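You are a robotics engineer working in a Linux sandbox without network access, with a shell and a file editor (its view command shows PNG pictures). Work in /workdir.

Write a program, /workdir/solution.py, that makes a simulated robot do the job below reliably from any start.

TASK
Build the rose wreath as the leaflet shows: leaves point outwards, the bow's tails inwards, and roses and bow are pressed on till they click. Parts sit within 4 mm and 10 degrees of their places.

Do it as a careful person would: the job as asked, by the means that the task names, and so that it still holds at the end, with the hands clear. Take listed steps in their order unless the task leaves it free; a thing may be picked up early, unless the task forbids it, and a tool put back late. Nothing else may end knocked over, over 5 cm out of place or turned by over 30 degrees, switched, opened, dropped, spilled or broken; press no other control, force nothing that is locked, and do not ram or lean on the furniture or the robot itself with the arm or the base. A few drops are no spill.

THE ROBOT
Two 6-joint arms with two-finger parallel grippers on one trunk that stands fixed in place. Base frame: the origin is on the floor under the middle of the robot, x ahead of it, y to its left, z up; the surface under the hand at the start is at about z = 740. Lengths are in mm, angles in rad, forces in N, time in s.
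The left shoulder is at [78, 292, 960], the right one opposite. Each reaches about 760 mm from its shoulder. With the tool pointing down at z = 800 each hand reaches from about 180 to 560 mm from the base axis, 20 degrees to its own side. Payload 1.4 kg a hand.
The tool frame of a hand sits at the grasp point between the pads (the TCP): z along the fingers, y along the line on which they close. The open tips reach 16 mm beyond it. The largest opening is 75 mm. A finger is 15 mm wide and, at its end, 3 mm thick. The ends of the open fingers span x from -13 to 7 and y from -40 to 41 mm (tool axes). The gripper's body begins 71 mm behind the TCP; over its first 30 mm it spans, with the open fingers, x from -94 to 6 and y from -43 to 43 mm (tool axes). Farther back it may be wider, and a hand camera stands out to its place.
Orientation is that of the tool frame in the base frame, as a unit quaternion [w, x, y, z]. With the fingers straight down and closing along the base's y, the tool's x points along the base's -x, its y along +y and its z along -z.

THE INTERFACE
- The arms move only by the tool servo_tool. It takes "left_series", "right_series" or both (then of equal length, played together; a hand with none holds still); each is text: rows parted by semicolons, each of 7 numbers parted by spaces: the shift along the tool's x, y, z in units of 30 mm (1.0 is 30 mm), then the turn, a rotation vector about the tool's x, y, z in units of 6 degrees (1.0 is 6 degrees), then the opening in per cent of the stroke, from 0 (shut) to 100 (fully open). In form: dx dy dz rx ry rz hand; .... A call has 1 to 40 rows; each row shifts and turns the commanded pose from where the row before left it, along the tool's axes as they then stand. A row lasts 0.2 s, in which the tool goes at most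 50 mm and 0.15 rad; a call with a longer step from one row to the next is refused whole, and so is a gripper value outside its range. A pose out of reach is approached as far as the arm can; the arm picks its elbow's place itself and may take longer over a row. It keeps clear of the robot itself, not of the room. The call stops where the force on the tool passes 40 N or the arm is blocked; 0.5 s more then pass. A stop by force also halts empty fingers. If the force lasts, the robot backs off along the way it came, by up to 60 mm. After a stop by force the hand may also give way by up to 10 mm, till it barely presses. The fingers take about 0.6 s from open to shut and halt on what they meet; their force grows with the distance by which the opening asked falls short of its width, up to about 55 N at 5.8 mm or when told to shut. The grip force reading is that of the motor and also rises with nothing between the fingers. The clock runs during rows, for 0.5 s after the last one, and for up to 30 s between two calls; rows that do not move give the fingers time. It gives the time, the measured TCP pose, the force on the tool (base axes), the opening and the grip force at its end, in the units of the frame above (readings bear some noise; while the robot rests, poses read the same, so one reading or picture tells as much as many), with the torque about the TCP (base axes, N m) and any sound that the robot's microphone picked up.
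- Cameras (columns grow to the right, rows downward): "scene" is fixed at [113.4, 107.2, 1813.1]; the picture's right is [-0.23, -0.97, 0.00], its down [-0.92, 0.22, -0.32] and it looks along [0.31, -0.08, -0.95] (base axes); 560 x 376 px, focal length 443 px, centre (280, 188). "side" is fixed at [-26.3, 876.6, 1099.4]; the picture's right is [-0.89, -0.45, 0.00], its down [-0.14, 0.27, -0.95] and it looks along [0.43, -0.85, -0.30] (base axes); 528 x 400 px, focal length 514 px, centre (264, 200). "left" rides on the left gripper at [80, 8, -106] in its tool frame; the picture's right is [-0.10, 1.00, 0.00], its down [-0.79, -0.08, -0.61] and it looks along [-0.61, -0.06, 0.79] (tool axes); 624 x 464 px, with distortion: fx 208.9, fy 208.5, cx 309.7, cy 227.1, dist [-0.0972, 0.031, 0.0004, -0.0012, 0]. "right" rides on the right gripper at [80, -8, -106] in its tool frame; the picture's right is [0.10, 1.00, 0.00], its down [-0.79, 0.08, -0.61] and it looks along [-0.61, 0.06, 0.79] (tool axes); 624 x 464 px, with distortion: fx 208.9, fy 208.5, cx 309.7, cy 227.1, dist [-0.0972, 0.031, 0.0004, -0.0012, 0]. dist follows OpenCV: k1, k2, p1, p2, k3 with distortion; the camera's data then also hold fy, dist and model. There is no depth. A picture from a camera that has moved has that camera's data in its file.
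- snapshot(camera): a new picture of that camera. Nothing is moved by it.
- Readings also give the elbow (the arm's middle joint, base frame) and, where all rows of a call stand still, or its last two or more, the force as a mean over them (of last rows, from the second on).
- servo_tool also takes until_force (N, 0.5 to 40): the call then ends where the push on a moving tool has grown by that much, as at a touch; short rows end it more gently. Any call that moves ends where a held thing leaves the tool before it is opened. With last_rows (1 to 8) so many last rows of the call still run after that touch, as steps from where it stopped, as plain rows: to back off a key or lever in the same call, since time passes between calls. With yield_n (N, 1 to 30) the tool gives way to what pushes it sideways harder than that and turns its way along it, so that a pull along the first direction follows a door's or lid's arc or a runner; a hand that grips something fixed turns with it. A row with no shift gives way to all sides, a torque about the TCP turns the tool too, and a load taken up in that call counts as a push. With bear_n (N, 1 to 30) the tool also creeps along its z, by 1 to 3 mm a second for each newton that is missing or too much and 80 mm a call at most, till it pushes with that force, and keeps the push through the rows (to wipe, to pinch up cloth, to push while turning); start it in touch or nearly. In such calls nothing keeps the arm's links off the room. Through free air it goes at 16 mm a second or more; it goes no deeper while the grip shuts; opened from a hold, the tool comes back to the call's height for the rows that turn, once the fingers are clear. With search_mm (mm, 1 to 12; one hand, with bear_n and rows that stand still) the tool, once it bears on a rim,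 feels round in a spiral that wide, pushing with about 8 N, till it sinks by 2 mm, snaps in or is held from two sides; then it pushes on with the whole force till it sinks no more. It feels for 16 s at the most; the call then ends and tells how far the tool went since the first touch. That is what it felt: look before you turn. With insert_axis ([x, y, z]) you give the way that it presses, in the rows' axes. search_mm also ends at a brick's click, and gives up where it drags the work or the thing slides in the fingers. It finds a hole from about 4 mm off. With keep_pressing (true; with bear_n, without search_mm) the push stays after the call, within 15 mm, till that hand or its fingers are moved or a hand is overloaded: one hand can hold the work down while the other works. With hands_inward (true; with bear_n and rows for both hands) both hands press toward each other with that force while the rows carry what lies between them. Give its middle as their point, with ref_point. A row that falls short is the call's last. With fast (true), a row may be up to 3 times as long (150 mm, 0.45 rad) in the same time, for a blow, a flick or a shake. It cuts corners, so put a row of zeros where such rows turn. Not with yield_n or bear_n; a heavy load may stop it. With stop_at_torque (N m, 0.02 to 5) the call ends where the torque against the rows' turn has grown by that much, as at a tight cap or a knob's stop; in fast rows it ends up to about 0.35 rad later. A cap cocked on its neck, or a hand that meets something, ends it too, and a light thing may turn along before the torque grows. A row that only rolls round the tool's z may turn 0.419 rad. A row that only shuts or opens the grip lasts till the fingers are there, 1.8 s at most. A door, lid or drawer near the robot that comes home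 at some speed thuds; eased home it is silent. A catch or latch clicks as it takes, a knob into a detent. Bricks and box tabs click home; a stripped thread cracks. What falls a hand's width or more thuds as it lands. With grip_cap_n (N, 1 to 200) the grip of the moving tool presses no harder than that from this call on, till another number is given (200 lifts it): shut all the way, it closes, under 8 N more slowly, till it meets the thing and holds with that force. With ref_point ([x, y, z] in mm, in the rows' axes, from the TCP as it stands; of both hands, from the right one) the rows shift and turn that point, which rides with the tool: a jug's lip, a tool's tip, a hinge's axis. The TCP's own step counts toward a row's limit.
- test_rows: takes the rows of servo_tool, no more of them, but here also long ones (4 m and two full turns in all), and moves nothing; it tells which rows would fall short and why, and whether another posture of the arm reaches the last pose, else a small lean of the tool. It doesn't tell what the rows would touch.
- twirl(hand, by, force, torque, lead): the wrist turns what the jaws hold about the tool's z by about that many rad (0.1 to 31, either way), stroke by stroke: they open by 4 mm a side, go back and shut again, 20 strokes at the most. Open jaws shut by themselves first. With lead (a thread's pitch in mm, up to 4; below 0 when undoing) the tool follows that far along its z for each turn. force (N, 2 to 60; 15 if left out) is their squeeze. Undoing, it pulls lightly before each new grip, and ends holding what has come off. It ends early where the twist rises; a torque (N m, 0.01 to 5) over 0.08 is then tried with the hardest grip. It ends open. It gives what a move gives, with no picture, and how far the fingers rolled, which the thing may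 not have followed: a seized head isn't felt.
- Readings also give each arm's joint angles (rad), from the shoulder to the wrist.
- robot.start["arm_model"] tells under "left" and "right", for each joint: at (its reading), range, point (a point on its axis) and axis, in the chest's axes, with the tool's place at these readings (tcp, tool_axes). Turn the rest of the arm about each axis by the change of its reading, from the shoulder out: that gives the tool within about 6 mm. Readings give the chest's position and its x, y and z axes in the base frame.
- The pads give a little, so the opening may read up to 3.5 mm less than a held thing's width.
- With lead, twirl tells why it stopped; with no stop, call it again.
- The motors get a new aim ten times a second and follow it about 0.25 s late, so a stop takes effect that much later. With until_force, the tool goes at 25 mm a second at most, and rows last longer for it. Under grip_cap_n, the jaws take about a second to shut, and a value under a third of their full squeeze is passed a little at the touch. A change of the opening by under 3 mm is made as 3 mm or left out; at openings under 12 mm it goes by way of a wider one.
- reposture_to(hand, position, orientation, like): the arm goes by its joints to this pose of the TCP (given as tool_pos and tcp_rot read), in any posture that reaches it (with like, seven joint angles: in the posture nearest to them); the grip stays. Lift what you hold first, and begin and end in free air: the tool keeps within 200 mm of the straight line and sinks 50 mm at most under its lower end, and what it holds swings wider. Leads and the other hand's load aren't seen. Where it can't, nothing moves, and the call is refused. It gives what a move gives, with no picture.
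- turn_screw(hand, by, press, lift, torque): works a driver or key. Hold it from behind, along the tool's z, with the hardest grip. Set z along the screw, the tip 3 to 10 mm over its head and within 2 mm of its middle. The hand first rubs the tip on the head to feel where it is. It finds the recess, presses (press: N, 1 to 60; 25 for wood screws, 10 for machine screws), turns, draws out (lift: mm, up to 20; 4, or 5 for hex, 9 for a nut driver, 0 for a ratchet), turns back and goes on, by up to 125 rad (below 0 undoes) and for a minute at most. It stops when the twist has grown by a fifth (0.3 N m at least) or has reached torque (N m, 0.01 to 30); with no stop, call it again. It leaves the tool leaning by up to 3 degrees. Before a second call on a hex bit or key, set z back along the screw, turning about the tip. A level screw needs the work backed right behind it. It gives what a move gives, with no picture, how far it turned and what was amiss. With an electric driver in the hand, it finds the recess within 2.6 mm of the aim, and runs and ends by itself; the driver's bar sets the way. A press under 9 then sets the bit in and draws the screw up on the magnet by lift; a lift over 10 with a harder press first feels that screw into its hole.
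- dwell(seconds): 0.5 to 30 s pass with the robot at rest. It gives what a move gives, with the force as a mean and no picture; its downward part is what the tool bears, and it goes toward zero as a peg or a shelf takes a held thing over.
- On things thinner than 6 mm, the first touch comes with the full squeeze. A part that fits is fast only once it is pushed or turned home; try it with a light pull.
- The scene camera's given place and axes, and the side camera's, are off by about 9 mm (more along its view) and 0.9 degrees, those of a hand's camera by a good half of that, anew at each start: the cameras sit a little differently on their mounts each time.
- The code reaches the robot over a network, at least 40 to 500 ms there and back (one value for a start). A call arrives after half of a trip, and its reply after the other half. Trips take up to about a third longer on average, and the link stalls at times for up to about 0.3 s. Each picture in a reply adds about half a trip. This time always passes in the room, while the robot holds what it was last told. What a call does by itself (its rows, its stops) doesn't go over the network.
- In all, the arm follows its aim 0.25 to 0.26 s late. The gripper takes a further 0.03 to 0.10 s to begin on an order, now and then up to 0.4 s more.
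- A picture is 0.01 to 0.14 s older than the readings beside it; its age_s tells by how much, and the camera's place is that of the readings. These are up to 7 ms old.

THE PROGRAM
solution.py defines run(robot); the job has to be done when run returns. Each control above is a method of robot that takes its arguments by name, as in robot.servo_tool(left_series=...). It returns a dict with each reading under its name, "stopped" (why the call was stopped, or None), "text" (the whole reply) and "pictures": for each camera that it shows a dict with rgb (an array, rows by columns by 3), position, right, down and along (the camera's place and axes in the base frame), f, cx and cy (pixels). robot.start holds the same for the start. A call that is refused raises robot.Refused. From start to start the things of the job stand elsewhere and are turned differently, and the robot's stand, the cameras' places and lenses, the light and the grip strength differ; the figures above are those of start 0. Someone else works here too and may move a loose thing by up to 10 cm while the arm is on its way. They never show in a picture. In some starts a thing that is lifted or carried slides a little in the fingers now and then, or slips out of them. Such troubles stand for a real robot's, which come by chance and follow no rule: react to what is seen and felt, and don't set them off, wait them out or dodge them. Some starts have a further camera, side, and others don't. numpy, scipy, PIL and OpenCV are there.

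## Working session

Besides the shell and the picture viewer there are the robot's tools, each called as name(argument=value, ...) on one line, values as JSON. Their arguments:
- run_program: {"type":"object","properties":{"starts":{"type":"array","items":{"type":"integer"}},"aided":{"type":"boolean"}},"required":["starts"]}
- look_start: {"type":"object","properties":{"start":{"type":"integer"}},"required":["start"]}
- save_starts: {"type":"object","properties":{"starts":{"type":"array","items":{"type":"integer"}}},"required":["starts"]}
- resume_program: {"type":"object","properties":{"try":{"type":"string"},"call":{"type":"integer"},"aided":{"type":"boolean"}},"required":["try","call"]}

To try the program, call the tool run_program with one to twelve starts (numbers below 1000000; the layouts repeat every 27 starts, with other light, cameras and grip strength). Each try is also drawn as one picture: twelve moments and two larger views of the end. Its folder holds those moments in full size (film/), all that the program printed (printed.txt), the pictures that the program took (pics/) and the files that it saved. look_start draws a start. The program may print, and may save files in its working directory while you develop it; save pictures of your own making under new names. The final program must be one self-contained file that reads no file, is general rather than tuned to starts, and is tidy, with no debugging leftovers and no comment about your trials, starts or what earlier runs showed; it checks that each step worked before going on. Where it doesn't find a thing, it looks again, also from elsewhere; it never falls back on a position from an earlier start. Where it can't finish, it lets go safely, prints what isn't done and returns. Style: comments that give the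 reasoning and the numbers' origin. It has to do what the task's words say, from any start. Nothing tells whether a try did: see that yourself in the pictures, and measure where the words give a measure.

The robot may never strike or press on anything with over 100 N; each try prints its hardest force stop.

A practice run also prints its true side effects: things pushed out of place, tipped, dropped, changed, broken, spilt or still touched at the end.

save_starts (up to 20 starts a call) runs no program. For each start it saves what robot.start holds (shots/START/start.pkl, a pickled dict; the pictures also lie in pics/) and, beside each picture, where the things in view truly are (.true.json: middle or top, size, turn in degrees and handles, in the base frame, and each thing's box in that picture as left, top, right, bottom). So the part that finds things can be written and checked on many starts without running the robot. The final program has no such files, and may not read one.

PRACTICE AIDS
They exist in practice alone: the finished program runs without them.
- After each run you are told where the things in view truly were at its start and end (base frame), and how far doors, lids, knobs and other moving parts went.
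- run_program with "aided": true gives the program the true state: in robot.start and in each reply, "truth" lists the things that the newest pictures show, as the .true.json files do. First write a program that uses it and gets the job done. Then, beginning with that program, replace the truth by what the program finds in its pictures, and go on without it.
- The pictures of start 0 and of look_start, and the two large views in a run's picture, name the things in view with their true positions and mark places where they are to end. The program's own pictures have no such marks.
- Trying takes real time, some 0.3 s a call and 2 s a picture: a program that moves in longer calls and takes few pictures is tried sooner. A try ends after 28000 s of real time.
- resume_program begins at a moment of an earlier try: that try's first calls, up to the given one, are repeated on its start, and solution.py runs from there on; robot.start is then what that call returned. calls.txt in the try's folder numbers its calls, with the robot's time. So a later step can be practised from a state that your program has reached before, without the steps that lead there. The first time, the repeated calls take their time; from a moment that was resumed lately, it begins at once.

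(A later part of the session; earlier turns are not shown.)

```bash
cd /workdir && ls -la . src exps && wc -l src/*.py
```

```text
.:
total 296
drwxr-xr-x 10 agent agent  4096 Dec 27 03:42 .
drwxr-xr-x 22 root  root   4096 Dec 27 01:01 ..
-rw-r--r--  1 agent agent  2862 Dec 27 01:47 ba.py
-rw-r--r--  1 agent agent  4931 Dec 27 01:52 ba_run.py
-rw-r--r--  1 agent agent   397 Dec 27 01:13 build.py
-rw-r--r--  1 agent agent  2693 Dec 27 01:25 cal1.py
-rw-r--r--  1 agent agent  3644 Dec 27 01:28 cal2.py
-rw-r--r--  1 agent agent  2114 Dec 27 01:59 cal3.py
-rw-r--r--  1 agent agent  1590 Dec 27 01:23 dev.py
drwxr-xr-x  2 agent agent  4096 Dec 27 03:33 exps
-rw-r--r--  1 agent agent  2896 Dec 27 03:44 findtest.py
-rw-r--r--  1 agent agent  2383 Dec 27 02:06 fing.py
-rw-r--r--  1 agent agent  1933 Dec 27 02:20 fit_leaf.py
-rw-r--r--  1 agent agent  3381 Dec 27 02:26 fit_rb.py
-rw-r--r--  1 agent agent  1041 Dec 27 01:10 kin0.py
-rw-r--r--  1 agent agent 75365 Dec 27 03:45 lib.py
-rw-r--r--  1 agent agent   693 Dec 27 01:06 montage.py
drwxr-xr-x  2 agent agent  4096 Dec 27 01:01 pics
-rw-r--r--  1 agent agent  1248 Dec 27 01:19 plot.py
-rw-r--r--  1 agent agent  1904 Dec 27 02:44 reach.py
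-rw-r--r--  1 agent agent   675 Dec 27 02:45 reach2.py
-rw-r--r--  1 agent agent   583 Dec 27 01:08 rect.py
drwxr-xr-x 37 agent agent  4096 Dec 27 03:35 runs
-rw-r--r--  1 agent agent  1062 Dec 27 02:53 seen.py
-rw-r--r--  1 agent agent  2753 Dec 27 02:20 shapefit.py
-rw-r--r--  1 agent agent  1010 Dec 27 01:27 shapes0.py
drwxr-xr-x 32 agent agent  4096 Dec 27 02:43 shots
-rw-r--r--  1 agent agent 75363 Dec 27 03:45 solution.py
drwxr-xr-x  2 agent agent  4096 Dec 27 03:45 src
drwxr-xr-x  2 agent agent  4096 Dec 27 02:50 src_old1
drwxr-xr-x  3 agent agent  4096 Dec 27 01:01 start0
drwxr-xr-x  2 agent agent  4096 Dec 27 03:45 tmp
-rw-r--r--  1 agent agent   578 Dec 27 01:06 truth.py
-rw-r--r--  1 agent agent   920 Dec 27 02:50 v.py
-rw-r--r--  1 agent agent   959 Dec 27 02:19 views.py

exps:
total 112
drwxr-xr-x  2 agent agent 4096 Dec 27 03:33 .
drwxr-xr-x 10 agent agent 4096 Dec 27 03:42 ..
-rw-r--r--  1 agent agent 7038 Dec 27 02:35 common.py
-rw-r--r--  1 agent agent 5241 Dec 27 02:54 dev.py
-rw-r--r--  1 agent agent   98 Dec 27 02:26 e10.py
-rw-r--r--  1 agent agent 2001 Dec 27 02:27 e11.py
-rw-r--r--  1 agent agent 1316 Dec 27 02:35 e12.py
-rw-r--r--  1 agent agent 1326 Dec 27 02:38 e13.py
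-rw-r--r--  1 agent agent  396 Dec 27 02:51 e14.py
-rw-r--r--  1 agent agent  791 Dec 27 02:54 e15.py
-rw-r--r--  1 agent agent  970 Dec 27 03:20 e16.py
-rw-r--r--  1 agent agent  409 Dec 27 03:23 e17.py
-rw-r--r--  1 agent agent  789 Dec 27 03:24 e18.py
-rw-r--r--  1 agent agent  761 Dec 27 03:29 e19.py
-rw-r--r--  1 agent agent  686 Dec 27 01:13 e2.py
-rw-r--r--  1 agent agent  878 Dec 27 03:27 e20.py
-rw-r--r--  1 agent agent 1041 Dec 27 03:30 e21.py
-rw-r--r--  1 agent agent  826 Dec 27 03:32 e22.py
-rw-r--r--  1 agent agent 1073 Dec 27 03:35 e23.py
-rw-r--r--  1 agent agent  729 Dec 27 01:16 e3.py
-rw-r--r--  1 agent agent 2184 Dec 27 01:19 e4.py
-rw-r--r--  1 agent agent 1543 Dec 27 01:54 e5.py
-rw-r--r--  1 agent agent  948 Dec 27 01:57 e6.py
-rw-r--r--  1 agent agent 1324 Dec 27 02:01 e7.py
-rw-r--r--  1 agent agent  468 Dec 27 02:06 e8.py
-rw-r--r--  1 agent agent 1104 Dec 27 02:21 e9.py

src:
total 112
drwxr-xr-x  2 agent agent  4096 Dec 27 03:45 .
drwxr-xr-x 10 agent agent  4096 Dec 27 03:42 ..
-rw-r--r--  1 agent agent  6708 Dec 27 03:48 a_base.py
-rw-r--r--  1 agent agent 10032 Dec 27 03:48 b_arm.py
-rw-r--r--  1 agent agent 17881 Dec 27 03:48 c_vision.py
-rw-r--r--  1 agent agent  7150 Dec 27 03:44 d_shapes.py
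-rw-r--r--  1 agent agent  6675 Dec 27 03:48 e_calib.py
-rw-r--r--  1 agent agent  4592 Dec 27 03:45 f_space.py
-rw-r--r--  1 agent agent 11864 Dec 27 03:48 fa_find.py
-rw-r--r--  1 agent agent 11635 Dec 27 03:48 g_grasps.py
-rw-r--r--  1 agent agent 13120 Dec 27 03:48 h_bench.py
  185 src/a_base.py
  191 src/b_arm.py
  308 src/c_vision.py
  134 src/d_shapes.py
  128 src/e_calib.py
   92 src/f_space.py
  178 src/fa_find.py
  189 src/g_grasps.py
  235 src/h_bench.py
 1640 total
34 7
res 0.162 4672 tw=2.93(0.08) tt=1.21(0.31) tl=11.31(0.28) cw=3.43(0.08) ct=1.46(0.08) ch=8.50(0.01) x0=-1.07(0.23) y0=1.66(0.26) z0=7.49(0.39) phi=0.32(0.01) L=48.16(0.37) h1=27.25(5.77) h2=-16.24(5.87) h3=1.59(4.37) W=9.39(0.07) pw=0.85(0.01) qw=0.83(0.03) fold=0.14(0.17) fold2=-0.04(0.25) r0=-0.01(0.01) r1=0.04(0.06) bend=-1.00(0.14)
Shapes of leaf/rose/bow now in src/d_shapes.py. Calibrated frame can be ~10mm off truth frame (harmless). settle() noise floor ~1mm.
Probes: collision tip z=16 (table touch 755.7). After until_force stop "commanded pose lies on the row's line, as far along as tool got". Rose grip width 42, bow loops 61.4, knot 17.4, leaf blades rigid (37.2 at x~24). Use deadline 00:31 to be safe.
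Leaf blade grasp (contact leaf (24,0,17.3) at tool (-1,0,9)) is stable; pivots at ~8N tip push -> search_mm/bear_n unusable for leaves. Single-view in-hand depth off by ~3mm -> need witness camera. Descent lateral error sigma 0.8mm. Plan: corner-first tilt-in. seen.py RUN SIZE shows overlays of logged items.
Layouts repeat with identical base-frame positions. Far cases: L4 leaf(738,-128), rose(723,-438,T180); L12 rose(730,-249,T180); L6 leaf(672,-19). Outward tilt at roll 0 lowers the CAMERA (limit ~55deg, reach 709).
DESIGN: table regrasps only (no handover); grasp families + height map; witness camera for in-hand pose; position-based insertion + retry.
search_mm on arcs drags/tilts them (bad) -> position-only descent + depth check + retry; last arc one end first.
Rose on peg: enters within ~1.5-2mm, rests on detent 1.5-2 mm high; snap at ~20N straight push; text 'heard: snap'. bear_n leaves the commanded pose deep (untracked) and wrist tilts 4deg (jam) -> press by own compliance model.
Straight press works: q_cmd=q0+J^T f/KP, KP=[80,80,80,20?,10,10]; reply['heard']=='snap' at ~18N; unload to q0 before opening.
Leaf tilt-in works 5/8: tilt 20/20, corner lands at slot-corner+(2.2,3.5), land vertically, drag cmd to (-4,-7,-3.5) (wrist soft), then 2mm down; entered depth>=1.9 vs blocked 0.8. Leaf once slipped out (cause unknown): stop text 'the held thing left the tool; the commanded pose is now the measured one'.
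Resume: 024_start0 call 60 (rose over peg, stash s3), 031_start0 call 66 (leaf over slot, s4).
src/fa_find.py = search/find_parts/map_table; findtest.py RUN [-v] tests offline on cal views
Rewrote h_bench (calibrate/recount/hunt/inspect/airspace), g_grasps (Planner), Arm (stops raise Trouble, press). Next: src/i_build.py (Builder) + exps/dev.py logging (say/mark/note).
```

```bash
cd /workdir && cat src/a_base.py src/b_arm.py
```

```text
import contextlib
import copy
import functools
import itertools
import re

import cv2
import numpy as np
from scipy.linalg import block_diag
from scipy.spatial.transform import Rotation

def say(*a): pass  #DEV
def mark(*a, **k): pass  #DEV
def note(*a): pass  #DEV
# Lengths are in mm and angles in rad; a pose is a 4x4 matrix.
DEG = np.pi / 180
UP = np.array([0.0, 0.0, 1.0])
TABLE, BOARD_TOP = 740.0, 754.0
TOOL_DOWN = np.diag([-1.0, 1.0, -1.0])  # fingers straight down, closing along the base's y


# ---------------------------------------------------------------- geometry

def rot(vector):
    return cv2.Rodrigues(np.asarray(vector, float))[0]


def rotvec(R):
    return Rotation.from_matrix(R).as_rotvec()


def rot_x(angle):
    return rot([angle, 0, 0])


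def rot_y(angle):
    return rot([0, angle, 0])


def rot_z(angle):
    return rot([0, 0, angle])


def pose(R=None, p=(0, 0, 0)):
    T = np.eye(4)
    if R is not None:
        T[:3, :3] = R
    T[:3, 3] = p
    return T


def inv(T):
    return pose(T[:3, :3].T, -T[:3, :3].T @ T[:3, 3])


def apply(T, points):
    return np.asarray(points, float) @ T[:3, :3].T + T[:3, 3]


def shifted(T, offset):
    return pose(T[:3, :3], T[:3, 3] + offset)


def unit(v):
    return v / np.maximum(np.linalg.norm(v, axis=-1, keepdims=True), 1e-9)


def wrap(angle):
    return (angle + np.pi) % (2 * np.pi) - np.pi


def gap(A, B):
    """Distance and angle between two poses."""
    return np.linalg.norm(A[:3, 3] - B[:3, 3]), np.linalg.norm(rotvec(A[:3, :3].T @ B[:3, :3]))


def nudge(T, move, pivot):
    """Turn a pose about a pivot by move[3:], then shift it by move[:3]."""
    R = rot(move[3:])
    return pose(R, pivot - R @ pivot + move[:3]) @ T


def twist(A, B, pivot):
    """The move that nudges A into B."""
    D = B @ inv(A)
    return np.r_[apply(D, pivot) - pivot, rotvec(D[:3, :3])]


def screws(axes, points, pivot):
    """The moves at a pivot that unit turns about some axes make, as columns."""
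    return np.vstack([np.cross(axes, pivot - points).T, np.transpose(axes)])


def freedoms(T, pivot):
    """The moves at a pivot that unit shifts along, and unit turns about, a frame's own axes make."""
    return np.hstack([np.vstack([T[:3, :3], np.zeros((3, 3))]), screws(T[:3, :3].T, T[:3, 3], pivot)])


def small(move):
    return pose(rot(move[3:]), move[:3])


def heading_of(T):
    return np.arctan2(T[1, 0], T[0, 0])


def between(A, B, share):
    turn = rot(rotvec(B[:3, :3] @ A[:3, :3].T) * share)
    return pose(turn @ A[:3, :3], A[:3, 3] + share * (B[:3, 3] - A[:3, 3]))


def line(A, B, step):
    """Poses from A (left out) to B, at most a step and 0.12 rad apart."""
    distance, angle = gap(A, B)
    count = int(max(distance / step, angle / 0.12)) + 1
    return np.array([between(A, B, (i + 1) / count) for i in range(count)])


class Kinematics:
    """One arm: a yaw joint, three parallel pitch joints, a sideways wrist joint and a roll."""

    JOINTS = [0, 1, 3, 4, 5, 6]  # the third of the seven readings is always zero
    SQUARE = np.array([0, 0, 1, 1, 1, 0]) * np.pi / 2  # arm straight ahead, tool straight down

    def __init__(self, model, chest):
        self.at = np.array(model["at"])[self.JOINTS]
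        self.points = np.array(model["point"])[self.JOINTS] + chest
        self.axes = unit(np.array(model["axis"])[self.JOINTS])
        self.tool = pose(Rotation.from_matrix(np.array(model["tool_axes"]).T).as_matrix(), np.array(model["tcp"]) + chest)
        self.low, self.high = np.array(model["range"])[self.JOINTS].T
        # Restate the arm in its square posture, in which the inverse has a closed form.
        tool, self.points, axes = self.chain(self.SQUARE)
        self.at, self.axes, self.tool = self.SQUARE, np.round(axes), pose(TOOL_DOWN, tool[:3, 3])
        self.signs = self.axes.sum(1)
        self.foot = self.points[0, :2]
        wrist = np.array([self.points[5, 0], self.foot[1], self.points[4, 2]])
        self.wrist_in_tool = apply(inv(self.tool), wrist)
        plane = np.c_[self.points[1:4, 0] - self.foot[0], self.points[1:4, 2]]
        self.shoulder = plane[0]
        self.links = np.array([plane[1] - plane[0], plane[2] - plane[1], [wrist[0] - self.foot[0], wrist[2]] - plane[2]])

    def chain(self, q):
        """The tool's pose, and a point on and the direction of each joint's axis."""
        T, points, axes = np.eye(4), [], []
        for point, axis, angle in zip(self.points, self.axes, q - self.at):
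            points.append(apply(T, point))
            axes.append(T[:3, :3] @ axis)
            R = rot(axis * angle)
            T = T @ pose(R, point - R @ point)
        return T @ self.tool, np.array(points), np.array(axes)

    def forward(self, q):
        return self.chain(q)[0]

    def jacobian(self, q):
        T, points, axes = self.chain(q)
        return screws(axes, points, T[:3, 3])

    def inverse(self, T):
        """Joint angles for one pose or a stack of them; NaN where the arm is too short."""
        R, p = T[..., :3, :3], T[..., :3, 3]
        wrist = p + R @ self.wrist_in_tool
        dx, dy = wrist[..., 0] - self.foot[0], wrist[..., 1] - self.foot[1]
        azimuth = np.arctan2(dy, dx)
        c, s = np.cos(azimuth)[..., None], np.sin(azimuth)[..., None]
        M = R @ TOOL_DOWN
        row_x, row_y, row_z = c * M[..., 0, :] + s * M[..., 1, :], c * M[..., 1, :] - s * M[..., 0, :], M[..., 2, :]
        lean = -np.arcsin(np.clip(row_y[..., 2], -1, 1))
        pitch = np.arctan2(row_x[..., 2], row_z[..., 2])
        roll = np.arctan2(row_y[..., 0], row_y[..., 1])
        lengths = np.linalg.norm(self.links, axis=1)
        rests = np.arctan2(self.links[:, 0], self.links[:, 1])
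        out = np.hypot(dx, dy) - lengths[2] * np.sin(rests[2] + pitch) - self.shoulder[0]
        up = wrist[..., 2] - lengths[2] * np.cos(rests[2] + pitch) - self.shoulder[1]
        with np.errstate(invalid="ignore"):
            bend = np.arccos((out ** 2 + up ** 2 - lengths[0] ** 2 - lengths[1] ** 2) / (2 * lengths[0] * lengths[1]))
        upper = np.arctan2(out, up) - np.arctan2(lengths[1] * np.sin(bend), lengths[0] + lengths[1] * np.cos(bend))
        first, second = upper - rests[0], bend - rests[1] + rests[0]
        return np.stack([azimuth, first, second, pitch - first - second, lean, roll], -1) * self.signs + self.at

    def margin(self, q):
        """How far the joints are from their stops, and the elbow from stretched out (below 0: out of reach)."""
        stretched = self.at[2] - np.arctan2(*self.links[1]) + np.arctan2(*self.links[0])
        room = np.minimum(np.minimum(q - self.low, self.high - q).min(-1), (q[..., 2] - stretched - 0.3) / 2)
        return np.nan_to_num(room, nan=-1.0)
# ---------------------------------------------------------------- the arms

class Trouble(Exception):
    """A step did not work; it is begun again from a fresh look."""


class Arm:
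    """One arm: where its tool truly is, and how to bring it to a place in spite of the friction in its joints."""

    # A joint only starts once its command leads by enough to break its friction, so it rests within a band
    # round the command.  Half widths and middles (reading minus command), from slow to-and-fro steps.
    BAND = np.array([7.5, 23.0, 14.0, 11.0, 11.0, 10.0]) / 1000
    BIAS = np.array([0.0, 0.0, 4.0, 0.0, 0.0, 0.0]) / 1000
    STIFFNESS = np.array([80.0, 80, 80, 20, 10, 10])  # N m per rad, from the torques read while pressing
    STILL = np.array([0.7, 0.7, 1.0, 1.5, 2.0, 4.0]) / 1000  # smaller joint moves (0.3 mm at the tool) are left out
    # The errors of the readings, as usual value and spread: six numbers each for the joints' zeros, their backlash
    # and their sag per metre of lever, and for the seats of the shoulder and of the camera.
    USUAL = np.r_[np.zeros(6), -0.003, -0.002, -0.0005, -0.0005, -0.0013, -0.0008, np.zeros(18)]
    SPREAD = np.r_[[0.04] * 6, [0.0007] * 6, 1e-6, 0.02, 0.05, 0.05, 0.02, 1e-6,
                   4, 3, 4, 0.006, 0.018, 0.006, 5, 5, 6, 0.007, 0.007, 0.007]

    def __init__(self, robot, side):
        self.robot, self.side, self.sign = robot, side, 1 if side == "left" else -1
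        self.kin = Kinematics(robot.start["arm_model"][side], np.array(robot.start["chest position"]))
        self.shoulder = pose(None, [*self.kin.foot, self.kin.shoulder[1]])
        self.errors = self.USUAL.copy()
        self.trace = []  #DEV
        self.slack = np.zeros(6)  # the side of its backlash on which each joint lies, -1 to 1
        self.opening = 100.0
        self.load = self.hold = self.grasp = None  # the part in the fingers, its pose in the tool frame, and the grasp's number
        self.dropped = False
        self.parking = pose(rot_z(0.9 * self.sign) @ TOOL_DOWN, [200, 520 * self.sign, 930])  # out of the scene camera's way
        self.q = None
        self.take(robot.start)
        self.command = self.read
        self.mount = inv(self.read) @ camera_pose(robot.start["pictures"][side])

    # ---- where it is

    def take(self, reply):
        self.reply = reply
        w, x, y, z = reply[self.side + "_tcp_rot"]
        self.note(pose(Rotation.from_quat([x, y, z, w]).as_matrix(), reply[self.side + "_tool_pos"]))
        self.width = reply[self.side + "_width"]
        self.force = np.array(reply.get(self.side + "_mean force", reply[self.side + "_ft_force"]))

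    def note(self, read):
        q = self.kin.inverse(read)
        if self.q is not None:
            self.slack = np.clip(self.slack + (q - self.q) / 0.004, -1, 1)
        self.read, self.q = read, q

    def seat(self):
        return self.shoulder @ small(self.errors[18:24]) @ inv(self.shoulder)

    def bends(self, q, slack):
        """What each of the joints' 18 errors is multiplied by."""
        return np.array([np.ones(6), slack, self.kin.jacobian(q)[2] / 1000])

    def bend(self, q, slack):
        return (self.bends(q, slack) * self.errors[:18].reshape(3, 6)).sum(0)

    @property
    def tool(self):
        return self.seat() @ self.kin.forward(self.q + self.bend(self.q, self.slack))

    @property
    def eye(self):
        """The camera in the tool frame."""
        return self.mount @ small(self.errors[24:])

    def camera(self, q, slack):
        """The camera's true pose at these readings, and its move for a unit of each error."""
        bends, seat = self.bends(q, slack), self.seat()
        tool, points, axes = self.kin.chain(q + (bends * self.errors[:18].reshape(3, 6)).sum(0))
        T = seat @ tool @ self.eye
        joints = screws(axes @ seat[:3, :3].T, apply(seat, points), T[:3, 3])
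        return T, np.hstack([*(joints * bends[:, None]), freedoms(self.shoulder, T[:3, 3]), freedoms(T, T[:3, 3])])

    def posture(self, T):
        """Readings at which the tool truly has this pose (or these poses), without the backlash."""
        q = self.kin.inverse(inv(self.seat()) @ T)
        last = np.reshape(q, (-1, 6))[-1]
        return q - self.bend(np.where(np.isnan(last), self.q, last), np.zeros(6))

    def room(self, T):
        return self.kin.margin(self.posture(T))

    # ---- moving

    def send(self, poses):
        """Play commanded poses, cut into rows within the limits of 50 mm and 0.15 rad."""
        rows = [self.command]
        for T in poses:
            start = rows[-1]
            distance, angle = gap(start, T)
            count = int(max(distance / 48, angle / 0.145)) + 1
            rows += [between(start, T, (i + 1) / count) for i in range(count)]
        for begin in range(1, len(rows), 40):
            series = []
            for T in rows[begin:begin + 40]:
                step = inv(self.command) @ T
                move = np.r_[step[:3, 3].round(1), rotvec(step[:3, :3]).round(3)]  # the robot keeps no finer steps
                series.append(" ".join(f"{x:.6f}" for x in [*move[:3] / 30, *move[3:] / (6 * DEG), self.opening]))
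                self.command = self.command @ small(move)
            self.take(self.robot.servo_tool(**{self.side + "_series": "; ".join(series)}))
            if self.reply["stopped"]:
                self.stopped(rows[begin - 1:])

    def stopped(self, rows):
        """After a stop the command is the measured pose, or lies on that row's line as far along as the tool got."""
        why, self.command = self.reply["stopped"], self.read
        told = re.search(r"row (\d+)", why)
        if told and "measured" not in why:
            start, end = rows[min(int(told[1]), len(rows) - 1) - 1:][:2]
            way = unit(end[:3, 3] - start[:3, 3])
            self.command = shifted(start, way * ((self.read - start)[:3, 3] @ way))
        self.dropped |= "left the tool" in why
        raise Trouble(why)

    def follow(self, path, lead=1.0, rest=2, touching=False):
        """Run through postures, each joint's command leading by its friction band."""
        start = before = self.q
        held = np.clip(self.kin.inverse(self.command) - self.q + self.BIAS, -0.7 * self.BAND, 0.7 * self.BAND)
        poses, way, run = [], np.zeros(6), np.zeros(6)
        for q in path:
            moves = np.abs(q - before) > self.STILL
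            turned = moves & (np.sign(q - before) != way)
            way = np.where(moves, np.sign(q - before), way)
            run = np.where(turned, 0, run) + np.where(moves, np.abs(q - before), 0)
            before = np.where(moves, q, before)
            poses.append(self.kin.forward(before - self.BIAS + np.where(way == 0, held, lead * way * self.BAND)))
        self.send(poses + poses[-1:] * rest)
        # The command is not reported.  A joint that has run rests at the edge of its band, which shows it.
        aim = self.kin.inverse(self.command)
        miss = self.q - self.BIAS + way * self.BAND - aim
        self.command = self.kin.forward(aim + np.where(run > 0.03, np.where(np.abs(miss) > 0.015, 0.7, 0.25) * miss, 0) * (not touching))

    def go(self, T, within=None, step=40.0, touching=False):
        """Move along a straight line; with a tolerance, stop a little short and then settle."""
        if within is None or not self.near(T, 4):
            path = self.posture(line(self.tool, T, step))
            self.follow(path - self.errors[6:12] * np.sign(path[-1] - self.q), 1.0 if within is None else 0.85, touching=touching)
        if within is not None:
            self.settle(T, within)

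    def near(self, T, within):
        distance, angle = gap(self.tool, T)
        return max(distance, 70 * angle) < within

    def settle(self, T, within, tries=10):
        """Nudge each joint's command till the tool is near enough; a joint that must turn back first crosses its band."""
        goal, moved = self.posture(T), np.ones(6, bool)
        for _ in range(tries):
            self.trace.append(gap(self.tool, T)[0])  #DEV
            if self.near(T, within):
                break
            miss = goal - self.q - self.errors[6:12] * self.slack
            lead = self.kin.inverse(self.command) - self.q + self.BIAS
            way, before = np.sign(miss), self.q
            pushed = np.maximum(way * lead + np.abs(miss) * 0.8 + np.where(moved, 0, 0.12 * self.BAND), 0.6 * self.BAND + 0.6 * np.abs(miss))
            wanted = np.abs(miss) > self.STILL * within * 1.2
            lead = np.where(wanted, way * np.minimum(pushed, 1.7 * self.BAND + np.abs(miss)), np.clip(lead, -0.7 * self.BAND, 0.7 * self.BAND))
            aim = self.kin.forward(self.q - self.BIAS + lead)
            self.send([between(self.command, aim, 0.7)] + [aim] * 3)
            moved = ~wanted | (way * (self.q - before) > 0.3 * np.abs(miss))

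    def swing(self, T):
        """Move with all joints turning evenly, which never leaves their ranges."""
        goal = self.posture(T)
        count = int(np.abs((goal - self.q) * [1, 1, 1, 0.8, 0.6, 0.6]).max() / 0.07) + 1
        self.follow(np.linspace(self.q, goal, count + 1)[1:])

    def grip(self, width):
        self.opening = np.clip(width / 0.75, 0, 100)
        self.send([self.command] * 5)

    def press(self, forces):
        """Push straight down, harder and harder, and tell whether something snapped.

        Each joint is commanded just as far past its place as its share of the load needs, so the wrist does not tilt."""
        rest, heard = self.q, False
        load = -self.kin.jacobian(rest)[2] / 1000 / self.STIFFNESS
        for force in forces:
            self.send([self.kin.forward(rest + force * load)] * 5)
            print('      press', force, self.force.round(1), ((self.q - rest) * 1000).round(), self.reply.get("heard"))  #DEV
            heard = bool(re.search("snap|click", str(self.reply.get("heard"))))
            if heard:
                break
        self.send([self.kin.forward(rest)] * 4)
        return heard
```

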